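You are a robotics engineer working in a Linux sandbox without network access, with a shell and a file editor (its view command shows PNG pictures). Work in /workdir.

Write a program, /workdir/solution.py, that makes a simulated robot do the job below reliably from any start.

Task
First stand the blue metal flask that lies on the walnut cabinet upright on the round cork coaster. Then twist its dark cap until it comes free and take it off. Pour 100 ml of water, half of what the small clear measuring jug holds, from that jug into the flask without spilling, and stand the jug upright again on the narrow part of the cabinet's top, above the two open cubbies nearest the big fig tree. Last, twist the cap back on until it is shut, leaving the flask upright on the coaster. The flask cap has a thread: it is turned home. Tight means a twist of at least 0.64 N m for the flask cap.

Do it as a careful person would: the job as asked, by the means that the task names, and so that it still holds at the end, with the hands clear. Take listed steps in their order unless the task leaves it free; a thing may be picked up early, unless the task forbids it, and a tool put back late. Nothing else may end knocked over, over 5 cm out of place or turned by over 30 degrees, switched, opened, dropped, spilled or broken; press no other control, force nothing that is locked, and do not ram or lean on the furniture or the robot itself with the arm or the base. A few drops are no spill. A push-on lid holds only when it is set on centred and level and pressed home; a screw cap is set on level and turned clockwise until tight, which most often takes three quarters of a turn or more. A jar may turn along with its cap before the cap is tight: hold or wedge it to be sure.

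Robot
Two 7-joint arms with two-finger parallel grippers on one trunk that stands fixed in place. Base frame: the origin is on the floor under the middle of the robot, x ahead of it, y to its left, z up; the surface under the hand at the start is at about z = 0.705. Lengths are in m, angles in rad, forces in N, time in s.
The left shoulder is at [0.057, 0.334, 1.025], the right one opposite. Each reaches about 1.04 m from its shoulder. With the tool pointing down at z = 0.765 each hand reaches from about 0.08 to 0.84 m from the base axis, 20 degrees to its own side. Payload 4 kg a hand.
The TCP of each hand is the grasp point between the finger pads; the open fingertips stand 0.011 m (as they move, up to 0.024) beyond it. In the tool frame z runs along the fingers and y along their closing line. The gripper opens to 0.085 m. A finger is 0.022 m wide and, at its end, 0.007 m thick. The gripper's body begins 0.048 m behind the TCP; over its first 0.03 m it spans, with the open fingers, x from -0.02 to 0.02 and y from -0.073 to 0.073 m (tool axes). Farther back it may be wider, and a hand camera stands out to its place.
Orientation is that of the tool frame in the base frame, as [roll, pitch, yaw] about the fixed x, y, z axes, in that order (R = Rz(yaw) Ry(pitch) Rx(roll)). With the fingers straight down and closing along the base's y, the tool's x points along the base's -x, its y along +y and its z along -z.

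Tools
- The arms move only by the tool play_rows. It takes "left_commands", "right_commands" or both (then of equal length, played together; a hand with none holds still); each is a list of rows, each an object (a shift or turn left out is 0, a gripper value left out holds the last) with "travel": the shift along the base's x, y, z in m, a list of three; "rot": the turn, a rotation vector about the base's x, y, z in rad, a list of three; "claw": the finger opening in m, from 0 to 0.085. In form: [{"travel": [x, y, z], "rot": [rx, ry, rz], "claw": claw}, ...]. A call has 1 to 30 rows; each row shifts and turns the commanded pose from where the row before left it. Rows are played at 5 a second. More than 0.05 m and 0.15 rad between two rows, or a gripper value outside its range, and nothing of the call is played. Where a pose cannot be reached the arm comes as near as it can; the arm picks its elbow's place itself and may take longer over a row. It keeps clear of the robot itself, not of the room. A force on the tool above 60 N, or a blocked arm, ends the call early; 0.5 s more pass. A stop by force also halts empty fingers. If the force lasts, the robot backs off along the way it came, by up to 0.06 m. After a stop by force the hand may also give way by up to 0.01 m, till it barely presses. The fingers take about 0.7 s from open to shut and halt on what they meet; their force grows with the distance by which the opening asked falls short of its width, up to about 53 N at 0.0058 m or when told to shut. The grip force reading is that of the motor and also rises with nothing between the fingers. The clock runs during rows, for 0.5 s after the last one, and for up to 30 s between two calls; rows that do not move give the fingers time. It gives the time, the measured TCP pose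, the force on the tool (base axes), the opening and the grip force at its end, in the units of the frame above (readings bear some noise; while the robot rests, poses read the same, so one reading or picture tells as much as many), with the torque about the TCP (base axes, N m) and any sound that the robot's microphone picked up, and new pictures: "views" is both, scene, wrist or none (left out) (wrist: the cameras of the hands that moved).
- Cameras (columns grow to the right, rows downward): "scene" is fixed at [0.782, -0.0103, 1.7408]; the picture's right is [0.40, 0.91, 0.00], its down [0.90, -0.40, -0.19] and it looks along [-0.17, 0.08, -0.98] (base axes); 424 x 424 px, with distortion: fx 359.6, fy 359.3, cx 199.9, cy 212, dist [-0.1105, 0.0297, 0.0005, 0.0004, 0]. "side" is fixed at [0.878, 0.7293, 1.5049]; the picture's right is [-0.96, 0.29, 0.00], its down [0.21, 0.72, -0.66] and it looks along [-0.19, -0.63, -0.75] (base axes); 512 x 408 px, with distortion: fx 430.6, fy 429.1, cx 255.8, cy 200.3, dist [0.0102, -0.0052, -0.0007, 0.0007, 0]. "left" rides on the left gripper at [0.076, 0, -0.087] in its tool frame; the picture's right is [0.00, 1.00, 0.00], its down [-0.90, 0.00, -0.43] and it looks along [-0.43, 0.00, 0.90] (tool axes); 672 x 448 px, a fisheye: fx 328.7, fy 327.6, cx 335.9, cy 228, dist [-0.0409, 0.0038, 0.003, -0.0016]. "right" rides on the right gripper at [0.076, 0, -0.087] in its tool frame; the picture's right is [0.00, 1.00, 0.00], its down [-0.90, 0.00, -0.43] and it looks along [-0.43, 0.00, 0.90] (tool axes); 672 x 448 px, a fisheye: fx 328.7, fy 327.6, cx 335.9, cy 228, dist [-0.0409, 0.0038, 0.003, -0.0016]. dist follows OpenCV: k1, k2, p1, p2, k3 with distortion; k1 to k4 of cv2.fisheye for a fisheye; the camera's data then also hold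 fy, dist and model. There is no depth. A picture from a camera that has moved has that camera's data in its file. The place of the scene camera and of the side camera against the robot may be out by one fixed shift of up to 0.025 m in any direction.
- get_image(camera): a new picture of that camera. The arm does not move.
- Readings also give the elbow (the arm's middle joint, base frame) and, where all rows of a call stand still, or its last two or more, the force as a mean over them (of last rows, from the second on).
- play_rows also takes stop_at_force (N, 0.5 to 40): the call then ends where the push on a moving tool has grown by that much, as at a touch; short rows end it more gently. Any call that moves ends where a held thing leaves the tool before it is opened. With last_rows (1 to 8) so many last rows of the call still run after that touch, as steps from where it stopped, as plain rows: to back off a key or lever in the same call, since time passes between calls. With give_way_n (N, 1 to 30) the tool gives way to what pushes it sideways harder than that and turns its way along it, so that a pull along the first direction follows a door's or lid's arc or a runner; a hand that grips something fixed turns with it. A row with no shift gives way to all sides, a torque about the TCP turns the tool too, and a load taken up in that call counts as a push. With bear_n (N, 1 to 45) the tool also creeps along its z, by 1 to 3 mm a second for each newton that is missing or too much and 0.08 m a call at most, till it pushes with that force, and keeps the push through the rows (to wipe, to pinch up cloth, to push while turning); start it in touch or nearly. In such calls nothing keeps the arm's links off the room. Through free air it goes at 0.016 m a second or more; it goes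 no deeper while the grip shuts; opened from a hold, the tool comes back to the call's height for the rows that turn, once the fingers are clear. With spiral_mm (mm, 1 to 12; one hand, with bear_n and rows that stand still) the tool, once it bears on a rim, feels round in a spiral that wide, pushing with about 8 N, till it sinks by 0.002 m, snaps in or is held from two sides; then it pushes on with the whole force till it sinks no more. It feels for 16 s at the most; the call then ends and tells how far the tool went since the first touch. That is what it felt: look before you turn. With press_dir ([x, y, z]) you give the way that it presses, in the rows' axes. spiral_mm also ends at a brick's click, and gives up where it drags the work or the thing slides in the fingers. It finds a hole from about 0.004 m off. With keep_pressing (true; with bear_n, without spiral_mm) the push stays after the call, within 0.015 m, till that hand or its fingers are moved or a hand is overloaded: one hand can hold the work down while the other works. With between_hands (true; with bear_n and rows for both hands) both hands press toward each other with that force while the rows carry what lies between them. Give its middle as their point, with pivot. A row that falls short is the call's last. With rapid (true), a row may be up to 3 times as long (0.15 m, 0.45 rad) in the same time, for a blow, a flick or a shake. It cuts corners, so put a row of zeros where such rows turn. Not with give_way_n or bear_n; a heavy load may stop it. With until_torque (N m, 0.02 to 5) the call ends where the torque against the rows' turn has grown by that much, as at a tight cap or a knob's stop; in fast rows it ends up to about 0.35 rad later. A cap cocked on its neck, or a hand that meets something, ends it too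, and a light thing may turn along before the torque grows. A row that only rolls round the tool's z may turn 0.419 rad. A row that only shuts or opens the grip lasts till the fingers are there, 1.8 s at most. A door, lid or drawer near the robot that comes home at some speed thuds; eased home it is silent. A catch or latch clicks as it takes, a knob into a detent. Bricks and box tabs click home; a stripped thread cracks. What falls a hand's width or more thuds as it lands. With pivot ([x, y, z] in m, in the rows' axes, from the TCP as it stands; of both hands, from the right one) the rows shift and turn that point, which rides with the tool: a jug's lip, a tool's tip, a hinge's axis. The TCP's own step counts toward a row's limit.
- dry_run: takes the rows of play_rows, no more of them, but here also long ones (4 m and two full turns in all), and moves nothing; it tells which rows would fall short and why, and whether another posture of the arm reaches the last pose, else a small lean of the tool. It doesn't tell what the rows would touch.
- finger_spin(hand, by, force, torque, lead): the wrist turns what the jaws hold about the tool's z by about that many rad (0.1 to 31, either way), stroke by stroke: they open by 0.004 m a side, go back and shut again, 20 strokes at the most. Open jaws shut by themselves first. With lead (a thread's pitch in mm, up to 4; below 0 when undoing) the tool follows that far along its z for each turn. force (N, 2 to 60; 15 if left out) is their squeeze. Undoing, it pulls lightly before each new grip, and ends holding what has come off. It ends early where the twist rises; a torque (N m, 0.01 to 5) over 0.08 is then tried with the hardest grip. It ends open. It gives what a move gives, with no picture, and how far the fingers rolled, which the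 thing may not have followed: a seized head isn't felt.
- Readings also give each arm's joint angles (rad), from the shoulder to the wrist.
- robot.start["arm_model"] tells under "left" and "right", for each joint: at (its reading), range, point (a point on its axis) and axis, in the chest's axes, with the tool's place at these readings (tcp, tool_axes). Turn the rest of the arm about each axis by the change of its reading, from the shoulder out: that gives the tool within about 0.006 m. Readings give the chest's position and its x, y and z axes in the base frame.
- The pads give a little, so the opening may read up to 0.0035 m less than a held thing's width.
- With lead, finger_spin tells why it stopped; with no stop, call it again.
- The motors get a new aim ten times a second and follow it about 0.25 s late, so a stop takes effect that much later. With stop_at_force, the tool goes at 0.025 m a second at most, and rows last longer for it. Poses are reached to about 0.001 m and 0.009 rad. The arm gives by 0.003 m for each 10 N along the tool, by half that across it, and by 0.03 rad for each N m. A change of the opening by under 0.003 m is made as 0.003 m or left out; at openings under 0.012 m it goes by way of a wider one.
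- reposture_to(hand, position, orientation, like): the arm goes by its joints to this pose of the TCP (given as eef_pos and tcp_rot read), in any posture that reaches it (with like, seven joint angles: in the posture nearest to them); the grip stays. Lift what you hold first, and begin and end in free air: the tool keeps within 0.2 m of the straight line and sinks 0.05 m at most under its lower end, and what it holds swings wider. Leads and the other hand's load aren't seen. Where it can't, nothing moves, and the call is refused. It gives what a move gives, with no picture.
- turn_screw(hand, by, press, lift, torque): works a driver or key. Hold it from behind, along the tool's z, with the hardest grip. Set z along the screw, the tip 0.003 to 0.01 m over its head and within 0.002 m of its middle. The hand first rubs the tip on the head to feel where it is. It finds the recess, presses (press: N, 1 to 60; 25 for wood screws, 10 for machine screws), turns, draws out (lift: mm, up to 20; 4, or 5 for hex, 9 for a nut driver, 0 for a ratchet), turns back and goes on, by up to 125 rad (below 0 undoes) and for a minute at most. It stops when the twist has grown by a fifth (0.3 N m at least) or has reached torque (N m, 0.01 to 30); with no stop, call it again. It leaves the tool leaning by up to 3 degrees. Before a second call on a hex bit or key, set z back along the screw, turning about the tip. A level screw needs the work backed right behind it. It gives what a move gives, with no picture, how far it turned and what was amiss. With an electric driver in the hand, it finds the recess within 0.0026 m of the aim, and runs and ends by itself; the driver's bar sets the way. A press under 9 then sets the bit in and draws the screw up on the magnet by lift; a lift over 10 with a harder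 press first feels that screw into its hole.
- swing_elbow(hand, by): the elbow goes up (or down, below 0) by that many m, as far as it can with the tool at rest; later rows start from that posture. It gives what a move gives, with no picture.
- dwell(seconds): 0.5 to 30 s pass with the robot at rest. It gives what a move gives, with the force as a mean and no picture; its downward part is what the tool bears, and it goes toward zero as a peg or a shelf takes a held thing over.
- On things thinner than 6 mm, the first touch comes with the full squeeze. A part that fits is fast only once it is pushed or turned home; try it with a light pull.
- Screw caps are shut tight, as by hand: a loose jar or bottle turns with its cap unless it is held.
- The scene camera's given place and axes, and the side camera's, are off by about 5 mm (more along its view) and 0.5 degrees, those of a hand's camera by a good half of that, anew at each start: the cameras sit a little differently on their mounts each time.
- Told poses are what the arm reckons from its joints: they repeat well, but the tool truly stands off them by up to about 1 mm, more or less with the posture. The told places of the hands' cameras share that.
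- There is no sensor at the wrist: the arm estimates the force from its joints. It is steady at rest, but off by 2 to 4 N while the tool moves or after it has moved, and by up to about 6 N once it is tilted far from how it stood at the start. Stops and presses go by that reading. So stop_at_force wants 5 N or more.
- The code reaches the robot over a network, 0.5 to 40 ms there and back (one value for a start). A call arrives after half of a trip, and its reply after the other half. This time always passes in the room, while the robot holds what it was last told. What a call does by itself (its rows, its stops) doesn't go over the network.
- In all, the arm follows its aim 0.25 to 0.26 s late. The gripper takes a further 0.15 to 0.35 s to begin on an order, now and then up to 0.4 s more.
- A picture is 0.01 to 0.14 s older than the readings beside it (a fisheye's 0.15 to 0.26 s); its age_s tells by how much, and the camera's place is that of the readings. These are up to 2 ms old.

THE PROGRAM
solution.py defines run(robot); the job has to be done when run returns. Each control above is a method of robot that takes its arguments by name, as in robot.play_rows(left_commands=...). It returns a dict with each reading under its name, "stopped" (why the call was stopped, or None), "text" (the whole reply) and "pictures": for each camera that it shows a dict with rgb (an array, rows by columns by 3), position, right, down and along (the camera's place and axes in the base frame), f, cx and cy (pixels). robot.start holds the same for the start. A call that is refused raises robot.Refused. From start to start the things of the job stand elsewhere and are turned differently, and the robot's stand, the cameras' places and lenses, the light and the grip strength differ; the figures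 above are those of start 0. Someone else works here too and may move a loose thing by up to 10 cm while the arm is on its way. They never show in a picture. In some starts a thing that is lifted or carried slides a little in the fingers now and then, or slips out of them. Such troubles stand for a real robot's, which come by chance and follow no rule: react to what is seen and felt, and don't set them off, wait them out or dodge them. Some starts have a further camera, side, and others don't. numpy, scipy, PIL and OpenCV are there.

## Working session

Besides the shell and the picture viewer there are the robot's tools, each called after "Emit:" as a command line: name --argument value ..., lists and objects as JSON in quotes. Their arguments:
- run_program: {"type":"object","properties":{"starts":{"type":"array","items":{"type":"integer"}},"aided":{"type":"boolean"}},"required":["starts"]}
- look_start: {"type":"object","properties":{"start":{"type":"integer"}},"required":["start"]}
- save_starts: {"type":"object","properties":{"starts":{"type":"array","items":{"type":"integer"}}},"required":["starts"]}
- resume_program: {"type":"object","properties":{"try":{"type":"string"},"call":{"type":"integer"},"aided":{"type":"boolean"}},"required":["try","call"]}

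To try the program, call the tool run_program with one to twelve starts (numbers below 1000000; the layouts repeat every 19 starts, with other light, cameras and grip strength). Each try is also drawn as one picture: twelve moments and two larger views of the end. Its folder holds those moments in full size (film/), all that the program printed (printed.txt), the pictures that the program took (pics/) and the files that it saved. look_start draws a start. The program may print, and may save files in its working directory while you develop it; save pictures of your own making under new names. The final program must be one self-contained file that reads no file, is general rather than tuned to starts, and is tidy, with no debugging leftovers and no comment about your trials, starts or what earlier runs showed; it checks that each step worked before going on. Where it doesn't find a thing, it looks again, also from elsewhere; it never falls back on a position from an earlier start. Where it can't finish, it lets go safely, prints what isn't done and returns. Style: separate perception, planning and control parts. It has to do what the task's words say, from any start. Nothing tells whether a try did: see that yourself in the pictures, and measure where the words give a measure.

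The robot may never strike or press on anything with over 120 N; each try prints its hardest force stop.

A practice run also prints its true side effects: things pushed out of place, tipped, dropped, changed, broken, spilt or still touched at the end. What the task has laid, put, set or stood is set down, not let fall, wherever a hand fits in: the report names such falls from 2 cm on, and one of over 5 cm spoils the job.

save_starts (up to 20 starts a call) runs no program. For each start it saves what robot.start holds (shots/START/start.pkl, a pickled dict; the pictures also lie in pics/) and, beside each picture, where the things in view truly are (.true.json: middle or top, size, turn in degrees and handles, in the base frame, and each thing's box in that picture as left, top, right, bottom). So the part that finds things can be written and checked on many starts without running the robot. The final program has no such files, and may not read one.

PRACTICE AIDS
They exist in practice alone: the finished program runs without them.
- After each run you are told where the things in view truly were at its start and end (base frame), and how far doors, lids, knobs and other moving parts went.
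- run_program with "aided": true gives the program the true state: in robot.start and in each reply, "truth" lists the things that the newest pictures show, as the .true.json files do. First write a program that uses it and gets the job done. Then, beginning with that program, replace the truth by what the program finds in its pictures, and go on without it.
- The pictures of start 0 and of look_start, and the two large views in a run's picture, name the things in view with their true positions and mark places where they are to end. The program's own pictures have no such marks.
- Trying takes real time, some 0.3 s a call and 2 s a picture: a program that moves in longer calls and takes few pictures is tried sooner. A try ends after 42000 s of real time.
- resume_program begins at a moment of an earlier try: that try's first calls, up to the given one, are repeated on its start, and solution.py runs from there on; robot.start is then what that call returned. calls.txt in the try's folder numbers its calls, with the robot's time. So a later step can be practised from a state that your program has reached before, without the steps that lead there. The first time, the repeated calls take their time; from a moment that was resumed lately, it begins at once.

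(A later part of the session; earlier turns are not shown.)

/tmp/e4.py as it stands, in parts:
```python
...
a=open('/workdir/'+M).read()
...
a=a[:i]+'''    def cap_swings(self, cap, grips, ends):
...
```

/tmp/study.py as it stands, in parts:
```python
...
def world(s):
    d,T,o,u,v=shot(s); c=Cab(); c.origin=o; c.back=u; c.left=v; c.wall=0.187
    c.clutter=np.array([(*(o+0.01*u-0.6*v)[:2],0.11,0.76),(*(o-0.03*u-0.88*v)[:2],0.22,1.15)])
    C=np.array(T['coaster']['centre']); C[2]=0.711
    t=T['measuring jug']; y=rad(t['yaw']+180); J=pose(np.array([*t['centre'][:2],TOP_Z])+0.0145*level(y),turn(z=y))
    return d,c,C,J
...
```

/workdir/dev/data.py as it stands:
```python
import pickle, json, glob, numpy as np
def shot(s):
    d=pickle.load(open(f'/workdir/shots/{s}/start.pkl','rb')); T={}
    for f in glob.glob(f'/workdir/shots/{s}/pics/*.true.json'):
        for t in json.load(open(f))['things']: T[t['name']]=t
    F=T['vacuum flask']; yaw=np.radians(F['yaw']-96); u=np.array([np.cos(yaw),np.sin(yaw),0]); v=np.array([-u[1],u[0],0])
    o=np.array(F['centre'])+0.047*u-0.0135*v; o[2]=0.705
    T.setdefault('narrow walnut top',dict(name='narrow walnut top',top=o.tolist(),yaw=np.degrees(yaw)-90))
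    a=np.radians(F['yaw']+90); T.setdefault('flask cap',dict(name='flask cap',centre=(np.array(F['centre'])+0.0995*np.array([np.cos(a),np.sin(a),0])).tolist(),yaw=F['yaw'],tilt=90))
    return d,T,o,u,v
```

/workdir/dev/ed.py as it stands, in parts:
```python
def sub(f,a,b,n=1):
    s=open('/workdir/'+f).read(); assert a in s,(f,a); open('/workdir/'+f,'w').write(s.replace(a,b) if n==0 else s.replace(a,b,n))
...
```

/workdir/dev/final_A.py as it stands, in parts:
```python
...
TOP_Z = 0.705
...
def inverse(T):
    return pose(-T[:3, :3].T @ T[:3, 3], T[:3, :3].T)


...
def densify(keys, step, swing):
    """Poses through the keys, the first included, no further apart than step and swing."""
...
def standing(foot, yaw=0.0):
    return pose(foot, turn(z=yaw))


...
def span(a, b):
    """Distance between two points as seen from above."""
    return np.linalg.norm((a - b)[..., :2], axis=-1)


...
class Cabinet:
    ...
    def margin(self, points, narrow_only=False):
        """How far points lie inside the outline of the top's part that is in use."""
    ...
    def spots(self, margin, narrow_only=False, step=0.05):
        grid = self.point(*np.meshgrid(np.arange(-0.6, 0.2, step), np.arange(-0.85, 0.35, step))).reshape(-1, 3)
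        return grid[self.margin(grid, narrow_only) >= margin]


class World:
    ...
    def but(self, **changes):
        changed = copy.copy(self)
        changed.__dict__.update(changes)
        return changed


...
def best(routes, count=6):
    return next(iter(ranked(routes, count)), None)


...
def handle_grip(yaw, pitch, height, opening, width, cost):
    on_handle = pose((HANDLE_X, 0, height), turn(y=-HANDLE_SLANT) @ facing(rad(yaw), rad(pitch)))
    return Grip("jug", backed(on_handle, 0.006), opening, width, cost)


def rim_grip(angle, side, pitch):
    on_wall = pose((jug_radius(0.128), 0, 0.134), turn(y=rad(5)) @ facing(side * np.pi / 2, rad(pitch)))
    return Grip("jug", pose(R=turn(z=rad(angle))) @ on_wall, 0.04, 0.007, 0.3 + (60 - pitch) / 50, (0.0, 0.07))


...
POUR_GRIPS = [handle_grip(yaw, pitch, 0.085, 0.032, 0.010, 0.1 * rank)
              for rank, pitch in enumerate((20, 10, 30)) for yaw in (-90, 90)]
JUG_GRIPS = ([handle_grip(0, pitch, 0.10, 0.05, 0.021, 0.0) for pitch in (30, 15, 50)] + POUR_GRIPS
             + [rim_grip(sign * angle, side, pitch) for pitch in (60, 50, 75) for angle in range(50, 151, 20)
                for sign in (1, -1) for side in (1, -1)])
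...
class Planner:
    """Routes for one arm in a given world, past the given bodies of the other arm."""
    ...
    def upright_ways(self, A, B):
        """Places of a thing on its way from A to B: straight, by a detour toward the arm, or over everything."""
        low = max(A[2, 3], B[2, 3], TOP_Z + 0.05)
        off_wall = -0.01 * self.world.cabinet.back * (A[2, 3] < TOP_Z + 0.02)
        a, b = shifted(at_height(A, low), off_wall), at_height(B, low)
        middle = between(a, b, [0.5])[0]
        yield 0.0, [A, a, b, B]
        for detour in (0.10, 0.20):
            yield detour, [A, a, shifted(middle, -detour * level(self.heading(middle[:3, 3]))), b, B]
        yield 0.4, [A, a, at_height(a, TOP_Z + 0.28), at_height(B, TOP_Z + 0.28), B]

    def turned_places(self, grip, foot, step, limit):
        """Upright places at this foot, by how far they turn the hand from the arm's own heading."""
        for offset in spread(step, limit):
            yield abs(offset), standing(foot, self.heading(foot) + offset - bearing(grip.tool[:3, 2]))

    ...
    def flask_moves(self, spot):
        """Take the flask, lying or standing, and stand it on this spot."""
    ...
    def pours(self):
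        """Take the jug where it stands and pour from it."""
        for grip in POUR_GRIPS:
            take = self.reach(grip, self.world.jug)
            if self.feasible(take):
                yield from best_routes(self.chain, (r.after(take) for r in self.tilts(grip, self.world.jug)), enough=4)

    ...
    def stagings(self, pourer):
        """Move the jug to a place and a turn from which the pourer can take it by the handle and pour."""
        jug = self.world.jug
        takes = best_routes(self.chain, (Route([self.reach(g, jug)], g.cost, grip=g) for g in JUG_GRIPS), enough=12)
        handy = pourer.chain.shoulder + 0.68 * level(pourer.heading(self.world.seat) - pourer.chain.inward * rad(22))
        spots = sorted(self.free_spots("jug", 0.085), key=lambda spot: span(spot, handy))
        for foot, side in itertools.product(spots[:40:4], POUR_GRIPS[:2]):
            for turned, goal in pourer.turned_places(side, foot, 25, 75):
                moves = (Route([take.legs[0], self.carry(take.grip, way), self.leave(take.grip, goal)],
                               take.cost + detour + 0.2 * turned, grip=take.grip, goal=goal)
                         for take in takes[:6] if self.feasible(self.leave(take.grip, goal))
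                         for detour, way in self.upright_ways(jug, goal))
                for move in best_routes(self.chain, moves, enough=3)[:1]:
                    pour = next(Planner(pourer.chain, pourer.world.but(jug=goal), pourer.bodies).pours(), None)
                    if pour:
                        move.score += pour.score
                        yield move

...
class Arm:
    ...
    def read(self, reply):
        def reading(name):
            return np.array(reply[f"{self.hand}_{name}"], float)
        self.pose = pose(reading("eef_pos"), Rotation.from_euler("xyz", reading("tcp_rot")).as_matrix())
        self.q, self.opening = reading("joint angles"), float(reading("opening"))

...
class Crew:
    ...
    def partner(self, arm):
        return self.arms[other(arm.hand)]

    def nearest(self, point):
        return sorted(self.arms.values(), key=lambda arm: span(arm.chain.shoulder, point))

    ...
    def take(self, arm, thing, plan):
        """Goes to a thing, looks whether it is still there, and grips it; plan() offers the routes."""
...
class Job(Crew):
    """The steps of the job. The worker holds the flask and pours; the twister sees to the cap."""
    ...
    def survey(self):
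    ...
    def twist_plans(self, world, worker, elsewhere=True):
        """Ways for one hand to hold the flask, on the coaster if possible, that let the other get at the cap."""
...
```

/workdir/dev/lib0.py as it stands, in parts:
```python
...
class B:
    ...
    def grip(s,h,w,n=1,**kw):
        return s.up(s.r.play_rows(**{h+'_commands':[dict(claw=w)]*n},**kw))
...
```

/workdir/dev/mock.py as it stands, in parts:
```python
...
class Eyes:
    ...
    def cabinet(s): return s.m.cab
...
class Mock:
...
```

```bash
cd /workdir; cp -r src src_bak15; cat dev/mock.py dev/mocks.sh; cat dev/ed.py
```

```text
"""kinematic stand-in for the robot, to try the job's logic offline"""
import sys,io,contextlib,time,traceback; sys.path.insert(0,'/workdir/dev')
from data import shot
import glob
for f in sorted(glob.glob('/workdir/src/[0-9]*.py'))+["/workdir/dev/aided.py"]+__import__("os").environ.get("EXTRA","").split(): exec(compile(open(f).read(),f,'exec'))
class Eyes:
    def __init__(s,robot,arms): s.robot,s.arms,s.m=robot,arms,robot.r; robot.arms=arms; s.water=0.03
    def cabinet(s): return s.m.cab
    def refine(s,world): pass
    def locate(s,thing,world,camera,anywhere=False): return s.m.C if thing=='coaster' else settled(thing,s.m.P[thing],world)
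    def distance(s,camera,place): return 0.3
    def track(s,thing,world,arm,cameras): return None
    def gauge(s,world,camera): return volume_to(s.water)
    def capped(s,world,cameras): return not differs(s.m.P['cap'],cap_seat(s.m.P['flask']),0.015,9)

class Refused(Exception): pass
import os; FAULT=int(os.environ.get('FAULT',0)); DROP=int(os.environ.get('DROP',0))
class Mock:
    Refused=Refused
    def __init__(s,k,rnd=None):
        d,T,o,u,v=shot(k); s.T=T; s.ch={h:Chain(d,h) for h in HANDS}; s.t=0
        s.q={h:np.array(d[h+'_joint angles']) for h in HANDS}; s.aim={h:s.fk(h) for h in HANDS}; s.op={h:0.085 for h in HANDS}; s.held={h:None for h in HANDS}
        s.P={'flask':true_pose(T,'flask'),'jug':true_pose(T,'jug')}; s.C=true_pose(T,'coaster'); s.screw=0.0; s.cab=Cabinet(standing(o,bearing(u))); s.fault=FAULT; s.n=0; s.rnd=np.random.default_rng(k+1000*FAULT+77*DROP); s.dropped=False
        if rnd is not None:
            cab=Cabinet(standing(o,bearing(u)))
            while True:
                C=cab.point(rnd.uniform(-0.137,0.11),rnd.uniform(-0.3,-0.1)); J=cab.point(rnd.uniform(-0.12,0.12),rnd.uniform(-0.34,-0.18)); y=rnd.uniform(-np.pi,np.pi)
                H=J-0.1*level(y)
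                if np.linalg.norm(C-J)>0.14 and np.linalg.norm(C-H)>0.075 and (H-o)@u<0.18 and (J+0.071*level(y)-o)@u<0.19: break
            s.C=pose(C+COASTER_H*UP); s.P['jug']=standing(J,y)
        s.P['cap']=cap_seat(s.P['flask']); s.start=dict(d,**s.reply()); s.start['pictures']={c:None for c in d['pictures']}
    def fk(s,h): return s.ch[h].forward(s.q[h][None])[0][0]
    def reply(s,stopped=None):
        r=dict(stopped=stopped,time_s=s.t,pictures={})
        for h in HANDS:
            T=s.fk(h); r.update({h+'_eef_pos':T[:3,3].round(4).tolist(),h+'_tcp_rot':Rotation.from_matrix(T[:3,:3]).as_euler('xyz').tolist(),h+'_joint angles':s.q[h].tolist(),h+'_opening':s.op[h],h+'_moment':[0,0,0],
               h+'_force':[0,0,-8 if s.held[h] and s.held[h][0]=='cap' and s.screw<rad(450) and (T@s.held[h][1])[2,3]-s.P['cap'][2,3]>0.004 else 0]})
        F,J=s.P['flask'],s.P['jug']; jc=apply(J,(-0.0145,0,0.0725))
        r['truth']=[dict(name='vacuum flask',centre=apply(F,(0,0,0.1015)).round(4).tolist(),yaw=np.degrees(bearing(F[:3,2]))-90,tilt=np.degrees(lean(F))),dict(name='flask cap',centre=apply(s.P['cap'],(0,0,0.02)).round(4).tolist(),yaw=0,tilt=0),
            dict(name='coaster',centre=s.C[:3,3].tolist(),yaw=0,tilt=0),dict(name='measuring jug',centre=jc.round(4).tolist(),yaw=np.degrees(bearing(-J[:3,0])),tilt=np.degrees(lean(J)),foot_top_z=[J[2,3],0]),s.T['narrow walnut top']]
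        return r
    def carry(s,h):
        if s.held[h]:
            n,G=s.held[h]; new=s.fk(h)@G
            if n=='cap' and (np.linalg.norm(new[:3,3]-cap_seat(s.P['flask'])[:3,3])<0.009 or s.screw<rad(450)):
                d=wrap(bearing(new[:3,0])-bearing(s.P['cap'][:3,0])); s.screw=min(s.screw+d,rad(460))
                if s.screw<rad(450): new=pose(cap_seat(s.P['flask'])[:3,3]+LEAD*s.screw*UP,new[:3,:3])
            if n=='flask' and s.screw<rad(450): s.P['cap']=new@inverse(s.P['flask'])@s.P['cap']
            s.P[n]=new
    def play_rows(s,left_commands=None,right_commands=None,until_torque=None,**kw):
        h='left' if left_commands else 'right'; rows=left_commands or right_commands; assert len(rows)<=30
        for r in rows:
            tr,ro=np.array(r.get('travel',[0,0,0.])),np.array(r.get('rot',[0,0,0.])); assert np.linalg.norm(tr)<=0.05 and np.linalg.norm(ro)<=0.15,r
            s.aim[h]=pose(s.aim[h][:3,3]+tr,turn(*ro)@s.aim[h][:3,:3]); goal=s.aim[h]
            if s.held[h] and s.held[h][0]=='cap' and s.screw<rad(450): goal=shifted(goal,-max((goal@s.held[h][1])[2,3]-s.P['cap'][2,3]-0.002,0)*UP)
            q=s.q[h]; q=q-0.25*np.sign(q)*np.maximum(np.abs(q)-(s.ch[h].high-0.35),0); s.q[h]=s.ch[h].solve(q[None],goal,4)[0][0]; s.t+=0.2; s.carry(h)
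            if until_torque and s.screw<0: s.aim[h]=s.fk(h); s.screw=0.0; return s.reply('torque')
            if s.fault and 'claw' not in r and not until_torque and s.rnd.random()<0.002:
                s.aim[h]=s.fk(h); kind=s.rnd.integers(3); print('FAULT',kind,s.held[h] and s.held[h][0])
                if kind==0: return s.reply('stopped: blocked')
                if kind==1 and s.held[h] and s.held[h][0]!='jug' and (s.held[h][0]=='flask' and s.screw<1 and lies(s.P['flask']) or s.held[h][0]=='cap' and s.screw>rad(449) and span(s.P['cap'][:3,3],s.P['flask'][:3,3])>0.08 and s.cab.margin(s.P['cap'][:3,3])>0.05):
                    n=s.held[h][0]; s.held[h]=None; s.op[h]=0.0; s.P[n]=settled(n,s.P[n],World(s.cab))
                    if n=='flask': s.P['cap']=cap_seat(s.P[n])
                    return s.reply('lost')
            if DROP and not s.dropped and s.held[h] and s.held[h][0]=='cap' and s.screw>rad(449) and 0.06<span(s.P['cap'][:3,3],s.P['flask'][:3,3]) and s.rnd.random()<0.1:
                w=World(s.cab); w.flask,w.jug,w.coaster=s.P['flask'],s.P['jug'],s.C; sp=s.cab.spots(0.04,step=0.01); g=Room(w).clearance((sp+0.02*UP)[:,None],FLASK_R,False)
                sp=sp[(g>0.003)&(span(sp,w.seat)>0.085)&(span(sp,w.seat)<(0.25 if DROP<2 else 0.45))&((sp-s.cab.origin)@s.cab.left>-0.35)]; p=sp[s.rnd.integers(len(sp))]; A=attitudes('cap',p); kind=s.rnd.integers(1,3) if DROP>1 else 0; s.P['cap']=A[kind if kind<2 else s.rnd.integers(2,16)]; s.dropped=True
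                print('DROP',['up','down','side %.0f'%np.degrees(wrap(bearing(s.P['cap'][:3,2])-bearing(s.cab.back)))][kind],'uv',np.round([(p-s.cab.origin)@s.cab.back,(p-s.cab.origin)@s.cab.left],2),'d',np.round([(p-w.seat)@s.cab.back,(p-w.seat)@s.cab.left],2)); s.held[h]=None; s.op[h]=0.0; s.aim[h]=s.fk(h); return s.reply('lost')
            if 'claw' in r:
                s.t+=1; s.op[h]=r['claw']; T=s.fk(h); p=T[:3,3]
                if r['claw']>0: s.held[h]=None; continue
                c,f,j=(apply(inverse(s.P[n]),p) for n in ('cap','flask','jug'))
                n,w=('cap',0.065) if np.hypot(*c[:2])<0.02 and 0<c[2]<0.04 else ('flask',0.065) if np.hypot(*f[:2])<0.02 and 0<f[2]<0.18 else ('jug',0.0072) if abs(np.hypot(*j[:2])-0.057)<0.008 else ('jug',0.01 if abs(T[:3,1]@s.P['jug'][:3,0])>0.7 else 0.021) if abs(j[0]+0.095)<0.012 and abs(j[1])<0.012 else (None,0)
                s.op[h]=w; s.held[h]=n and (n,inverse(T)@s.P[n])
        s.t+=0.5; return s.reply()
    def reposture_to(s,hand,position,orientation,like):
        T=pose(position,Rotation.from_euler('xyz',orientation).as_matrix()); q,miss,_=s.ch[hand].solve(np.array([like]),T,6); assert miss[0]<2e-3
        s.q[hand]=q[0]; s.aim[hand]=T; s.t+=4; s.carry(hand); return s.reply()
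    def dwell(s,seconds): s.t+=seconds; return s.reply()
    def get_image(s,camera): return s.reply()
if __name__=='__main__':
    import signal
    def late(*a): Job.wind_down2,Job.wind_down=Job.wind_down,lambda s:setattr(Job,'wind_down',Job.wind_down2); raise KeyboardInterrupt
    signal.signal(signal.SIGALRM,late)
    for a in sys.argv[1:]:
        if a=='-v': continue
        k=int(a); m=Mock(k%19,np.random.default_rng(k) if k>=19 else None); out=io.StringIO(); t0=time.time()
        signal.alarm(int(os.environ.get('LIMIT',100)))
        with contextlib.redirect_stdout(out):
            try: run(m)
            except KeyboardInterrupt: print('TIMEOUT',traceback.format_exc(-30)[:0])
            except Exception: print(traceback.format_exc())
        L=out.getvalue().splitlines()
        if '-v' in sys.argv: print('\n'.join(l[:170] for l in L))
        J=m.P['jug'][:3,3]-m.cab.origin; print(k,'BADCAP'*bool(lean(m.P['cap'])>0.1 or m.screw>0.1),'jug %.2f %.2f'%(J@m.cab.back,J@m.cab.left),'sim %.0f real %.0f repo %d'%(m.t,time.time()-t0,sum(' repo ' in l for l in L)),''.join(l.split()[1][:3]+l.split()[3][0]+' ' for l in L if l.startswith('STEP')),[l for l in L if not l.startswith(('  #','real','  look','STEP','  TEXT'))],flush=True)
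#!/bin/bash
# mocks.sh from to
export OMP_NUM_THREADS=1 OPENBLAS_NUM_THREADS=1; cd /workdir
python3 dev/mock.py $(seq $1 2 $2) > /tmp/s1.txt 2>&1 &
python3 dev/mock.py $(seq $(($1+1)) 2 $2) > /tmp/s2.txt 2>&1; wait
cat /tmp/s1.txt /tmp/s2.txt | sort -n | cut -c1-${3:-330}
def sub(f,a,b,n=1):
    s=open('/workdir/'+f).read(); assert a in s,(f,a); open('/workdir/'+f,'w').write(s.replace(a,b) if n==0 else s.replace(a,b,n))
J,M,C,PL,G,V,PE,EY='src/50_job.py','src/35_moves.py','src/40_control.py','src/30_plan.py','src/10_geometry.py','src/20_views.py','src/22_shapes.py','src/25_eyes.py'
CR='src/45_crew.py'
```

```bash
cd /workdir; cat src/25_eyes.py
```

```text
# ----------------------------------------------------------------------------------------------
# Perception: finding and following the things
# ----------------------------------------------------------------------------------------------

FIXED = 1e-6


def lying(thing, middle, yaw):
    """The flask or its cap lying on the top, with its upper end toward this bearing."""
    axis = level(yaw)
    place = pose(middle - LENGTHS[thing] / 2 * axis, np.column_stack([-UP, np.cross(UP, axis), axis]))
    return at_height(place, TOP_Z + FLASK_R)


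def resting(foot, world):
    """An upright flask here, on the coaster or beside it."""
    raised = world.coaster is not None and span(foot, world.seat) < COASTER_R
    return at_height(pose(foot), TOP_Z + raised * COASTER_H)


def settled(thing, place, world):
    """A measured pose, brought to rest on the top."""
    if lies(place):
        return lying(thing, middle_of(thing, place), bearing(place[:3, 2]))
    if thing == "flask":
        return resting(middle_of(thing, place), world)
    if not stands(place):
        return turned_over(settled(thing, turned_over(place), world))
    yaw = bearing(place[:3, 0]) if thing == "jug" else 0.0
    return at_height(standing(place[:3, 3], yaw), TOP_Z + (thing == "coaster") * COASTER_H)


def attitudes(thing, spot):
    """The ways in which the jug or the cap may rest on this spot."""
    foot = at_height(pose(spot), TOP_Z)
    if thing == "jug":
        return [standing(foot[:3, 3], yaw) for yaw in around(18)]
    return [foot, turned_over(foot), *(lying(thing, spot, yaw) for yaw in around(14))]


def end_for_end(thing, place):
    """The cap or the lying flask the other way round, which shows nearly the same outline."""
    if thing == "cap":
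        return turned_over(place)
    return lying(thing, apply(place, (FLASK_H / 2 + 0.009) * UP), bearing(-place[:3, 2]))


def right_way_round(view, cap):
    """Whether the cap's end that faces the camera has its colour, black or dark blue; None if seen edge on."""
    height = unit(apply(inverse(cap), view.place[:3, 3]) - CAP_H / 2 * UP)[2]
    if abs(height) < 0.3:
        return None
    face = apply(cap, ring(0.015, CAP_H * (height > 0), around(12)))
    colour = np.median(view.colours(view.project(face)), 0)
    _, green, blue = shares(colour)
    return view.shows(face).all() and colour.max() < 50 and (blue - green < 0.02 if height > 0 else blue - green > 0.06)


def clears_hand(thing, places, tool):
    """Whether a held thing at these places keeps out of the hand's camera and palm."""
    front = apply(tool, [(0.095, 0, -0.085), (0.065, 0, -0.085), (0.02, 0, -0.048), (-0.02, 0, -0.048)])
    centres, radii = apply(places, SHAPES[thing][:, :3]), SHAPES[thing][:, 3:]
    return (np.linalg.norm(centres[..., None, :] - front, axis=-1) > radii - 0.007).all((-2, -1))


def rough_cabinet(views):
    """The pose of the top, with its front to the robot, whose outline best matches what the views show as wood."""
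    step, half, middle = 0.01, 110, np.array([0.6, 0.0, TOP_Z])
    steps = np.arange(-half, half + 1)
    points = middle + step * np.stack(np.meshgrid(steps, steps, 0), -1)[:, :, 0]
    votes = (view.shows(points) * np.where(is_warm(view.colours(view.project(points))), 1, -2) for view in views)
    wood = np.clip(sum(votes), -1, 1).astype(np.float32)
    back, left = np.meshgrid(np.arange(-0.45, 0.27, step), np.arange(-0.54, 0.41, step))
    flat = Cabinet(np.eye(4))
    inside = flat.margin(flat.point(back, left))
    template = (np.sign(inside) * (np.abs(inside) < 0.08)).astype(np.float32)
    matches = []
    for yaw in range(-90, 91, 2):
        turned = cv2.warpAffine(wood, cv2.getRotationMatrix2D((half, half), yaw, 1), wood.shape)
        _, score, _, (column, row) = cv2.minMaxLoc(cv2.matchTemplate(turned, template, cv2.TM_CCORR))
        shift = ((column - half) * step - back[0, 0], (row - half) * step - left[0, 0], 0)
        matches.append((score, standing(middle, rad(yaw)) @ pose(shift)))
    return max(matches, key=lambda match: match[0])[1]


def fit_cabinet(views, place, shift):
    return Fit(views, lambda values: (cabinet_edges, nudged(place, values)), (shift, shift, FIXED, FIXED, FIXED, shift))


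class Eyes:
    """Calibrates the cameras, and finds the cabinet and the things in their pictures."""

    STEP, MENISCUS = 0.01, 0.0011
    FAINT, ENOUGH, SURE = 0.33, 0.46, 0.62

    def __init__(self, robot, arms):
        self.robot, self.arms, self.water = robot, arms, 0.03
        self.pictures, self.taken_at = dict(robot.start["pictures"]), 0
        scene = self.pictures["scene"]
        axes = np.column_stack([scene[axis] for axis in ("right", "down", "along")])
        self.scene = pose(scene["position"], Rotation.from_matrix(axes).as_matrix())
        self.mounts = {}
        for hand in HANDS:
            view = View(self.pictures[hand], CAMERA_MOUNT)
            self.mounts[hand] = self.aligned(view, finger_edges, np.eye(4), (0.002, 0.002, 0.0035), 0.004)

    @staticmethod
    def aligned(view, shape, place, shifts, turns):
        """The camera's true pose, from a shape whose place is known."""
        fit = Fit([view], lambda values: (shape, nudged(place, values, view.place)), (*shifts, turns, turns, turns))
        return place @ inverse(fit.pose) @ view.place if fit.score > 0.3 else view.place

    def calls(self):
        return sum(arm.calls for arm in self.arms.values())

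    def views(self, cameras, world=None, thing=None):
        """Views for finding this thing; the pictures serve until an arm is told anything."""
        if self.taken_at != self.calls():
            self.arms[HANDS[0]].wait(0.5)
            self.pictures, self.taken_at = {}, self.calls()
        for camera in cameras:
            if camera not in self.pictures:
                self.pictures[camera] = self.robot.get_image(camera=camera)["pictures"][camera]
        opaque = {arm: arm.grip for arm in self.arms.values() if arm.grip and arm.grip.thing not in (thing, "jug")}
        blocks = [arm_bodies(arm.chain, arm.q, arm.opening, opaque.get(arm)) for arm in self.arms.values()]
        blocks += [moved_balls(getattr(world, name), SHAPES[name]) for name in ("flask", "cap")
                   if world and name != thing and getattr(world, name) is not None]
        places = {"scene": self.scene, **{hand: arm.pose @ self.mounts[hand] for hand, arm in self.arms.items()}}
        close = [hand for hand, arm in self.arms.items() if arm.grip and arm.grip.thing == thing != "jug"]
        return [View(self.pictures[c], places[c], np.concatenate(blocks), 3 if c in close else 1) for c in cameras]

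    def cabinet(self):
        """Finds the top, and with it corrects the place of the scene camera."""
        scene, *hands = views = self.views(["scene", *HANDS])
        fit = fit_cabinet(hands, rough_cabinet(views), 0.017)
        if fit.score < self.FAINT:
            return None
        self.scene = self.aligned(scene, cabinet_edges, fit.pose, (0.015, 0.015, 0.015), 0.006)
        return Cabinet(fit.pose)

    def refine(self, world):
        """Measures the top anew from close by, and corrects the scene camera by it and by the things on it."""
        scene, *hands = self.views(["scene", *HANDS])
        world.cabinet = Cabinet(fit_cabinet(hands, world.cabinet.frame, 0.004).pose)

        def edges(eyes):
            parts = [(cabinet_edges, world.cabinet.frame)]
            for thing in ("coaster", "flask", "jug"):
                places = np.tile(getattr(world, thing), (len(eyes), 1, 1))
                parts.append((self.shape(thing, world, np.full(len(eyes), self.water), places), places[0]))
            return [edge.moved(place) for shape, place in parts for edge in shape(apply(inverse(place), eyes))]
        self.scene = self.aligned(scene, edges, np.eye(4), (0.015, 0.015, 0.015), 0.006)

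    @staticmethod
    def shape(thing, world, water, poses):
        return {"coaster": coaster_edges, "cap": cap_edges,
                "flask": lambda eyes: flask_edges(eyes, world.capped, poses[:, 2, 2].min() < 0.7),
                "jug": lambda eyes: jug_edges(eyes, water, poses[:, 2, :3])}[thing]

    def fit(self, thing, world, views, place, spreads, centre=None):
        """The thing's pose near this place; for the jug, a seventh value moves the water in it."""
        def model(values):
            poses = nudged(place, values, centre)
            return self.shape(thing, world, self.water + values[:, 6], poses), poses
        return Fit(views, model, (*spreads, 0.007 if thing == "jug" else FIXED))

    def fit_on_top(self, thing, world, views, place):
        middle = middle_of(thing, place) if lies(place) else place[:3, 3]
        yaw = 0.15 if thing == "jug" or lies(place) else FIXED
        return self.fit(thing, world, views, place, (0.007, 0.007, 0.0008, 0.002, 0.002, yaw), pose(middle))

    def hypotheses(self, thing, world, views, near):
        """Places on the top, anywhere or near a pose, at which the pictures show the thing's colour."""
        spots = world.cabinet.spots(0.03, step=self.STEP)
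        if near is not None:
            spots = spots[span(spots, near[:3, 3]) < (0.25 if thing == "flask" else 0.14)]
        taken = posts_of(world.but(cap=None)) + (0, 0, 0.02, 0) if thing == "cap" else world.cabinet.clutter
        x, y, radius, _ = taken.T
        spots = spots[(np.hypot(spots[:, :1] - x, spots[:, 1:2] - y) > radius).all(1)]

        def coloured(test, *points):
            votes = [view.shows(p) * (2 * test(view.colours(view.project(p))) - 1) for view in views for p in points]
            return np.sum(votes, 0) > 0.5 * np.sum(np.abs(votes), 0)

        def faced(test, height):
            return spots[coloured(test, *(spots + offset for offset in ring(0.02, height, around(5))))]
        if thing == "coaster":
            return [pose(spot + COASTER_H * UP) for spot in faced(is_cork, COASTER_H)]
        if thing == "jug":
            return [pose(spot) for spot in faced(is_pale, self.water)]
        if thing == "cap":
            return [place for spot in faced(is_blue_or_black, CAP_H) for place in attitudes(thing, spot)]
        probes = (spots + z * UP for z in (0.08, 0.11, 0.14, 0.16))
        places = [resting(spot, world) for spot in spots[coloured(is_blue, *probes)]]
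        middles = spots + FLASK_R * UP
        middles = middles[coloured(is_blue, middles)]
        for yaw in around(36):
            probes = (middles + offset * level(yaw) for offset in (-0.08, -0.05, 0.03, 0.06, 0.09))
            places += [lying(thing, middle, yaw) for middle in middles[coloured(is_blue, *probes)]]
        return places

    def likeliest(self, thing, world, views, places, step):
        """The few of these places, which lie about a step apart, at which the pictures look most like the thing."""
        places, chosen = np.array(places), []
        total, count = np.zeros((2, len(places)))
        for view, first in itertools.product(views, range(0, len(places), 200)):
            part = places[first:first + 200]
            outline = Outline(view, self.shape(thing, world, np.full(len(part), self.water), part), part)
            width = 0.7 * step * view.focal[0] / np.median(np.linalg.norm(part[:, :3, 3] - view.place[:3, 3], axis=1))
            responses = outline.responses(np.zeros(1), max(width, 1.5))[..., 0]
            total[first:first + 200] += (np.tanh(responses) * outline.shown).sum(1)
            count[first:first + 200] += outline.shown.sum(1)
        for place in places[np.argsort(-total / (count + 20))]:
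            if all(differs(place, earlier, 2.5 * step, 40 * step) for earlier in chosen):
                chosen.append(place)
            if len(chosen) == 6:
                break
        return chosen

    def locate(self, thing, world, camera, anywhere=False):
        """Where a thing stands or lies on the top, or None if this camera does not show it well enough."""
        views, known = self.views([camera], world, thing), getattr(world, thing)

        def unmoved(fit):
            return known is not None and not differs(fit.pose, known, 0.015, 0.2)

        def merit(fit):
            return (fit.score + 0.1 * unmoved(fit) - 0.12 * (thing == "cap" and lies(fit.pose))) * (fit.count >= 35)

        def evidence(fit):
            confirmed = thing == "cap" and right_way_round(views[0], fit.pose)
            return fit.evidence + 8 * unmoved(fit) + 20 * (unmoved(fit) if confirmed is None else confirmed)

        def best_fit(fits, places):
            fits = fits + [self.fit_on_top(thing, world, views, place) for place in places]
            return max(fits, key=merit, default=None)
        fit = best_fit([], [] if known is None else [known])
        if not fit or merit(fit) < self.SURE:
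            places = self.hypotheses(thing, world, views, None if anywhere else known)
            fit = best_fit([fit] if fit else [], self.likeliest(thing, world, views, places, self.STEP))
            if fit and thing in ("jug", "cap"):
                fit = best_fit([fit], attitudes(thing, middle_of(thing, fit.pose)))
        if fit and (thing == "cap" or lies(fit.pose)):
            fit = max(fit, self.fit_on_top(thing, world, views, end_for_end(thing, fit.pose)), key=evidence)
        if not fit or merit(fit) < self.ENOUGH:
            return None
        return settled(thing, self.fit_on_top(thing, world, views, settled(thing, fit.pose, world)).pose, world)

    def distance(self, camera, place):
        eye = self.scene if camera == "scene" else self.arms[camera].pose @ self.mounts[camera]
        return gap(eye, place)[0]

    def capped(self, world, cameras):
        """Whether the standing flask looks more as if its cap were on it than off."""
        def evidence(capped):
            views = (self.views([camera], world, "flask") for camera in cameras)
            return sum(self.fit_on_top("flask", world.but(capped=capped), view, world.flask).evidence for view in views)
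        return evidence(True) > evidence(False)

    def gauge(self, world, camera):
        """The water (ml) in the standing jug, or None if its level does not show."""
        fit = self.fit_on_top("jug", world, self.views([camera], world, "jug"), world.jug)
        if fit.score < self.FAINT or fit.errors[6] > 0.0015:
            return None
        self.water += fit.values[6]
        return volume_to(self.water - self.MENISCUS)

    def track(self, thing, world, arm, cameras):
        """The pose of a held thing, which may have slid along the finger pads, or None.

        The cap shows little of its tilt, and a flask that is held low shows neither end; these are not measured.
        """
        views, unslid = self.views(cameras, world, thing), arm.pose @ inverse(arm.grip.unslid.tool)
        swing = 0.005 if thing == "cap" else 0.05
        sink = FIXED if arm.grip.unslid in HOLD_GRIPS else 0.005
        closing = arm.pose[:3, 1]
        across = unit(np.cross(closing, arm.held[:3, 2]))
        pads = pose(arm.pose[:3, 3], np.column_stack([across, closing, np.cross(across, closing)]))
        steps = itertools.product(range(-4, 5), range(-10, 6), range(-8, 9))
        grid = nudged(arm.held, np.array([(0.005 * x, 0, sink * z, 0, swing * a, 0) for x, z, a in steps]), pads)
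        slid = self.likeliest(thing, world, views, grid[clears_hand(thing, grid, arm.pose)], 0.005)
        spreads = (0.004, 0.001, 0.8 * sink, 0.003, swing, 0.03 if thing == "jug" else FIXED)
        fits = [self.fit(thing, world, views, place, spreads, pads) for place in (arm.held, unslid, *slid)]
        fit = max(fits, key=lambda fit: (clears_hand(thing, fit.pose, arm.pose), fit.evidence + 4 * (fit is fits[0])))
        return fit.pose if fit.score > self.FAINT else None
```

```bash
cd /workdir; python3 - <<'P'
import sys; sys.path.insert(0,'dev')
from ed import *
sub(M,'''JUG_GRIPS = ([handle_grip(0, pitch, 0.10, 0.05, 0.021, 0.0) for pitch in (30, 15, 50)] + POUR_GRIPS
''','''JUG_GRIPS = (POUR_GRIPS + [handle_grip(0, pitch, 0.10, 0.05, 0.021, 0.5) for pitch in (30, 15, 50)]
''')
sub(M,"0.04, 0.007, 0.3 + (60 - pitch) / 50,","0.04, 0.007, 0.8 + (60 - pitch) / 50,")
sub(M,'''straight, by a detour toward the arm, or over everything."""
        low = max(A[2, 3], B[2, 3], TOP_Z + 0.05)''','''straight, by a detour, or over everything."""
        low = max(A[2, 3], B[2, 3], TOP_Z + 0.04)''')
sub(M,'''        for detour in (0.10, 0.20):
            yield detour, [A, a, shifted''','''        for detour in (0.10, -0.10, 0.20):
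            yield abs(detour), [A, a, shifted''')
sub(M,'''    def turned_places(self''','''    def daring(self, grip, way):
        """Whether the way takes a jug that could swing in this grip high above the top or out to its edge."""
        feet = densify(way, 0.03, np.pi)[:, :3, 3]
        margins = self.world.cabinet.margin(feet)
        astray = feet[:, 2].max() > TOP_Z + 0.06 or margins.min() < min(0.04, margins[0] - 0.012)
        return astray and grip not in POUR_GRIPS

    def turned_places(self''')
sub(M,'''        for foot, side in itertools.product(spots[:40:4], POUR_GRIPS[:2]):''','''        for daring, foot, side in itertools.product((False, True), spots[:40:4], POUR_GRIPS[:2]):''')
sub(M,'''take.cost + detour + 0.2 * turned, grip=take.grip, goal=goal)''','''take.cost + detour + 0.2 * turned + 3 * daring, grip=take.grip, goal=goal)''')
sub(M,'''                         for detour, way in self.upright_ways(jug, goal))''','''                         for detour, way in self.upright_ways(jug, goal) if self.daring(take.grip, way) == daring)''')
P
cat > dev/t_stage.py <<'P'
import sys; sys.argv,args=sys.argv[:1],sys.argv[1:]
exec(open('/workdir/dev/mock.py').read().split("if __name__")[0])
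def kind(g): return 'side' if g in POUR_GRIPS else 'behind' if g.width>0.02 else 'rim'
for k in map(int,args):
    m=Mock(k%19,np.random.default_rng(k) if k>=19 else None)
    with contextlib.redirect_stdout(io.StringIO()):
        job=Job(m); job.survey()
    w=job.world; stood=w.but(flask=standing(w.seat),capped=True,cap=None); arms=job.nearest((w.seat+w.jug[:3,3])/2); out=[]
    for worker in arms:
        t0=time.time(); job.worker=worker; job.twister=job.partner(worker); pourer=Planner(worker.chain,stood.but(capped=False))
        tw=job.twist_plans(stood,worker,False); p=best(pourer.pours(),1)
        s='  %s tw %s pour %s'%(worker.hand[0],tw and '%.1f'%tw[0].score,p and '%.1f'%p.score)
        def d(r): return r and '%s h%.2f n%d %.1f len %.2f'%(kind(r.grip),max((K@inverse(r.grip.tool))[2,3] for K in r.legs[1].keys)-TOP_Z,len(r.legs[1].keys),r.score,span(r.goal[:3,3],w.jug[:3,3]))
        if not p or not tw:
            s+=' | late %s'%d(best(pourer.stagings(pourer),3))
            for arm in arms:
                r=best(Planner(arm.chain,w).stagings(pourer),3)
                s+=' | early %s %s'%(arm.hand[0],d(r))
                if r: s+=' tw%d fl%d'%(bool(job.twist_plans(stood.but(jug=r.goal),worker,False)),any(best(Planner(a.chain,w.but(jug=r.goal)).flask_moves(w.seat),1) for a in arms))
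        out.append(s+' (%.0fs)'%(time.time()-t0))
    print(k,'\n'+'\n'.join(out),flush=True)
P
export OMP_NUM_THREADS=1 OPENBLAS_NUM_THREADS=1; (timeout 550 python3 dev/t_stage.py 0 1 2 3 4 5 6 7 8 9 > /tmp/a.txt 2>&1 & timeout 550 python3 dev/t_stage.py 10 11 12 13 14 15 16 17 18 > /tmp/b.txt 2>&1; wait); cat /tmp/a.txt /tmp/b.txt
```

```text
Traceback (most recent call last):
  File "/workdir/dev/t_stage.py", line 7, in <module>
    job=Job(m); job.survey()
  File "/workdir/src/50_job.py", line 16, in __init__
    super().__init__(robot)
    ~~~~~~~~~~~~~~~~^^^^^^^
  File "/workdir/src/45_crew.py", line 11, in __init__
    self.eyes, self.world = Eyes(robot, self.arms), None
                            ~~~~^^^^^^^^^^^^^^^^^^
  File "<string>", line 7, in __init__
AttributeError: 'Mock' object has no attribute 'r'
Traceback (most recent call last):
  File "/workdir/dev/t_stage.py", line 7, in <module>
    job=Job(m); job.survey()
  File "/workdir/src/50_job.py", line 16, in __init__
    super().__init__(robot)
    ~~~~~~~~~~~~~~~~^^^^^^^
  File "/workdir/src/45_crew.py", line 11, in __init__
    self.eyes, self.world = Eyes(robot, self.arms), None
                            ~~~~^^^^^^^^^^^^^^^^^^
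  File "<string>", line 7, in __init__
AttributeError: 'Mock' object has no attribute 'r'
```

```bash
cd /workdir; diff src_bak15/35_moves.py src/35_moves.py; cat dev/aided.py
```

```text
55c55
<     return Grip("jug", pose(R=turn(z=rad(angle))) @ on_wall, 0.04, 0.007, 0.3 + (60 - pitch) / 50, (0.0, 0.07))
---
>     return Grip("jug", pose(R=turn(z=rad(angle))) @ on_wall, 0.04, 0.007, 0.8 + (60 - pitch) / 50, (0.0, 0.07))
65c65
< JUG_GRIPS = ([handle_grip(0, pitch, 0.10, 0.05, 0.021, 0.0) for pitch in (30, 15, 50)] + POUR_GRIPS
---
> JUG_GRIPS = (POUR_GRIPS + [handle_grip(0, pitch, 0.10, 0.05, 0.021, 0.5) for pitch in (30, 15, 50)]
120,121c120,121
<         """Places of a thing on its way from A to B: straight, by a detour toward the arm, or over everything."""
<         low = max(A[2, 3], B[2, 3], TOP_Z + 0.05)
---
>         """Places of a thing on its way from A to B: straight, by a detour, or over everything."""
>         low = max(A[2, 3], B[2, 3], TOP_Z + 0.04)
126,127c126,127
<         for detour in (0.10, 0.20):
<             yield detour, [A, a, shifted(middle, -detour * level(self.heading(middle[:3, 3]))), b, B]
---
>         for detour in (0.10, -0.10, 0.20):
>             yield abs(detour), [A, a, shifted(middle, -detour * level(self.heading(middle[:3, 3]))), b, B]
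129a130,136
>     def daring(self, grip, way):
>         """Whether the way takes a jug that could swing in this grip high above the top or out to its edge."""
>         feet = densify(way, 0.03, np.pi)[:, :3, 3]
>         margins = self.world.cabinet.margin(feet)
>         astray = feet[:, 2].max() > TOP_Z + 0.06 or margins.min() < min(0.04, margins[0] - 0.012)
>         return astray and grip not in POUR_GRIPS
> 
314c321
<         for foot, side in itertools.product(spots[:40:4], POUR_GRIPS[:2]):
---
>         for daring, foot, side in itertools.product((False, True), spots[:40:4], POUR_GRIPS[:2]):
317c324
<                                take.cost + detour + 0.2 * turned, grip=take.grip, goal=goal)
---
>                                take.cost + detour + 0.2 * turned + 3 * daring, grip=take.grip, goal=goal)
319c326
<                          for detour, way in self.upright_ways(jug, goal))
---
>                          for detour, way in self.upright_ways(jug, goal) if self.daring(take.grip, way) == daring)
# ---- development only: truth in place of perception, and a log of views ----
import pickle, time as _time
DEV_LOG=[]
NAMES=dict(jug='measuring jug',cap='flask cap',flask='vacuum flask'); CENTRES=dict(jug=(-0.0145,0,0.0725),cap=(0,0,0.0205),flask=(0,0,0.1015))
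class Spy:
    def __init__(s, robot):
        s.r=robot; s.start=robot.start; s.Refused=robot.Refused; s.truth={}; s.t=0; s.n=0; s.note(robot.start); s.prev={}; s.arms={}
    def note(s, rep):
        if isinstance(rep.get('truth'),list):
            for t in rep['truth']: s.truth[t['name']]=t
        s.t=rep.get('time_s',s.t)
    def __getattr__(s, name):
        f=getattr(s.r,name)
        def call(**kw):
            try: rep=f(**kw)
            except s.Refused as e: print('  REFUSED',name,e); raise
            s.note(rep); s.n+=1
            if 'spiral_mm' in kw or 'sound' in rep.get('text','').lower(): print('  TEXT',[l for l in rep.get('text','').splitlines() if not l.startswith(('left_','right_','chest','time_s'))])
            if name!='get_image' and kw.get('seconds')!=0.5:
                h=kw.get('hand') or ('left' if 'left_commands' in kw else 'right')
                rows=kw.get(h+'_commands',[])
                ch=''
                for k,t in s.truth.items():
                    if 'centre' in t:
                        v=(tuple(t['centre']),t.get('yaw',0),t.get('tilt',0))
                        if s.prev.get(k)!=v: ch+=' %s%s y%.0f t%d'%(k.split()[-1],t['centre'],v[1],v[2])
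                        s.prev[k]=v
                Tt=pose(rep[h+'_eef_pos'],Rotation.from_euler('xyz',rep[h+'_tcp_rot']).as_matrix()); a=s.arms.get(h)
                if a and a.grip and NAMES[a.grip.thing] in s.truth:
                    t=s.truth[dict(jug='measuring jug',cap='flask cap',flask='vacuum flask')[a.grip.thing]]
                    E=Tt@inverse(a.grip.tool); c=apply(E,dict(jug=(-0.0145,0,0.0725),cap=(0,0,0.0205),flask=(0,0,0.1015))[a.grip.thing])
                    ch=' HELD %s d%s dt%d'%(a.grip.thing,np.round(1000*(np.array(t['centre'])-c)@Tt[:3,:3]).astype(int).tolist(),t['tilt']-np.degrees(lean(E)))+(' dy%d'%np.degrees(wrap(rad(t['yaw'])-bearing(-E[:3,0]))) if a.grip.thing=='jug' else '')+' |'+ch
                if 'until_torque' in kw: ch=' oM%s'%rep[other(h)+'_moment']+ch
                if a and rows: ch=' lag%s'%np.round(1000*(Tt[:3,3]-a.aim[:3,3]-sum(np.array(r.get('travel',[0,0,0.])) for r in rows))).astype(int).tolist()+ch
                print('  #%d t%.1f %s %s n%d %s o%.4f F%s M%s%s%s q%s |%s'%(s.n,s.t,name[:4],h[0],len(rows),rep[h+'_eef_pos'],rep[h+'_opening'],rep[h+'_force'],rep[h+'_moment'],' STOP '+str(rep['stopped'])[:110] if rep['stopped'] else '',''.join(' SOUND '+str(rep[k]) for k in rep if 'sound' in k),np.round(rep[h+'_joint angles'],2).tolist(),ch))
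            return rep
        return call
def true_pose(T, thing, world=None):
    if thing!='cap' and NAMES.get(thing,thing) not in T: return None
    if thing=='coaster': return pose([*T['coaster']['centre'][:2],TOP_Z+COASTER_H])
    if thing=='jug':
        t=T['measuring jug']; y=rad(t['yaw']+180); return standing(np.array([*t['centre'][:2],t['foot_top_z'][0] if t['foot_top_z'][0]>0.708 else TOP_Z])+0.0145*level(y),y)
    if thing=='cap' and 'flask cap' not in T: return None
    if thing=='cap':
        t=T['flask cap']; P=standing([*t['centre'][:2],TOP_Z])
        return P if t['tilt']<45 else turned_over(P) if t['tilt']>135 else lying('cap',np.array(t['centre']),rad(t['yaw']+90))
    F=T['vacuum flask']; c=np.array(F['centre'])
    if F['tilt']>45:
        a=level(rad(F['yaw']+90)); return pose(c-0.1015*a,np.column_stack([-UP,np.cross(a,-UP),a]))
    z=c[2]-0.1015
    return standing([c[0],c[1],TOP_Z+COASTER_H if abs(z-0.711)<0.0025 else TOP_Z if abs(z-TOP_Z)<0.0025 else z])
class Eyes(Eyes):
    """the real eyes, with a log"""
    def __init__(s, robot, arms): s.fits=[]; super().__init__(robot,arms); robot.arms=arms; s.logged=-1; s.log('start',None,None)
    def log(s, tag, world, hand):
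        k=len(DEV_LOG); DEV_LOG.append(tag)
        new={c:dict(p,rgb=cv2.imencode('.png',p['rgb'])[1]) for c,p in s.pictures.items() if c!='side'}
        with open('look%03d.pkl'%k,'wb') as f:
            pickle.dump(dict(tag=tag,hand=hand,truth=dict(s.robot.truth),t=s.robot.t,pics={c:p for c,p in new.items() if hand in (None,c,'both')},water=s.water,scene=s.scene,mounts=s.mounts,
                world=world and dict(world.__dict__,cabinet=(world.cabinet.origin,world.cabinet.back)),start=None if k else {a:b for a,b in s.robot.start.items() if a!='pictures'},
                arms={h:dict(pose=a.pose,q=a.q,opening=a.opening,grip=a.grip and (a.grip.thing,a.grip.tool)) for h,a in s.arms.items()}),f)
        return k
    def fit(s,*a,**k):
        f=super().fit(*a,**k); s.fits.append(f); return f
    def locate(s, thing, world, camera, anywhere=False):
        s.fits=[]; t0=_time.time(); r=super().locate(thing,world,camera,anywhere); f=s.fits[-1] if r is not None else max(s.fits,key=lambda f:f.score*(f.count>=35),default=None); known=getattr(world,thing); out=''
        def d(A,B): return '%s a%.0f'%(np.round(1000*(apply(A,0.1*UP*lies(A))-apply(B,0.1*UP*lies(B)))).astype(int).tolist(),np.degrees(gap(A,B)[1]))
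        if r is not None:
            out+=' d%.2f at %s'%(s.distance(camera,r),r[:3,3].round(3).tolist())
            if known is not None: out+=' moved '+d(r,known)
            if s.robot.truth and true_pose(s.robot.truth,thing) is not None: out+=' ERR '+d(r,true_pose(s.robot.truth,thing))
        print('  look%d locate %s %s %s %s%s (%.1fs)'%(s.log('locate '+thing,world,camera),thing,camera,'NONE' if r is None else 'ok','%.2f n%d'%(f.score,f.count) if f else '-',out,_time.time()-t0))
        return r
    def track(s, thing, world, arm, cameras):
        s.fits=[]; t0=_time.time(); r=super().track(thing,world,arm,cameras); f=next((f for f in s.fits if f.pose is r),max(s.fits,key=lambda f:f.evidence)); out=' slide %s a%.1f'%(np.round(1000*(apply(f.pose,arm.grip.tool[:3,3])-arm.pose[:3,3])@arm.pose[:3,:3]).astype(int).tolist(),np.degrees(gap(f.pose,arm.held)[1]))
        t=s.robot.truth.get(NAMES[thing])
        if t: out+=' ERR %s dt%.1f'%(np.round(1000*(apply(f.pose,CENTRES[thing])-t['centre'])@arm.pose[:3,:3]).astype(int).tolist(),np.degrees(lean(f.pose))-t['tilt'])+(' dy%.0f'%np.degrees(wrap(bearing(-f.pose[:3,0])-rad(t['yaw']))) if thing=='jug' else '')
        print('  look%d track %s %s %s %.2f n%d lean %.1f%s (%.1fs)'%(s.log('track '+thing,world,'both' if len(cameras)>1 else arm.hand),thing,arm.hand,'NONE' if r is None else 'ok',f.score,f.count,np.degrees(lean(f.pose)),out,_time.time()-t0))
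        return r
    def refine(s, world):
        a,b=world.cabinet,s.scene; super().refine(world); print('  look%d refine cabinet'%s.log('refine',world,None),(1e3*(world.cabinet.origin-a.origin)).round(1),'scene',(1e3*(s.scene-b)[:3,3]).round(1))
    def gauge(s, world, camera):
        r=super().gauge(world,camera); print('  look%d gauge'%s.log('gauge',world,camera),camera,r,'level %.1f'%(1e3*s.water)); return r
    def capped(s, world, cameras):
        r=super().capped(world,cameras); print('  look%d capped'%s.log('capped',world,'both'),r); return r
class Job(Job):
    def next_step(s):
        t0=_time.time(); r=super().next_step(); print('STEP',r and r.__name__,'worker',s.worker and s.worker.hand,'t%.0f'%s.eyes.robot.t); return r
_run=run
def run(robot):
    t0=_time.time()
    import io,sys
    if type(robot).__name__=='Mock': return _run(Spy(robot))
    try:
        with open('log.txt','w',buffering=1) as f, contextlib.redirect_stdout(f): _run(Spy(robot))
    finally: print(' '.join(l.strip() for l in open('log.txt') if not l.startswith(('  ','STEP')))[:600],'real %.0f s'%(_time.time()-t0))
```

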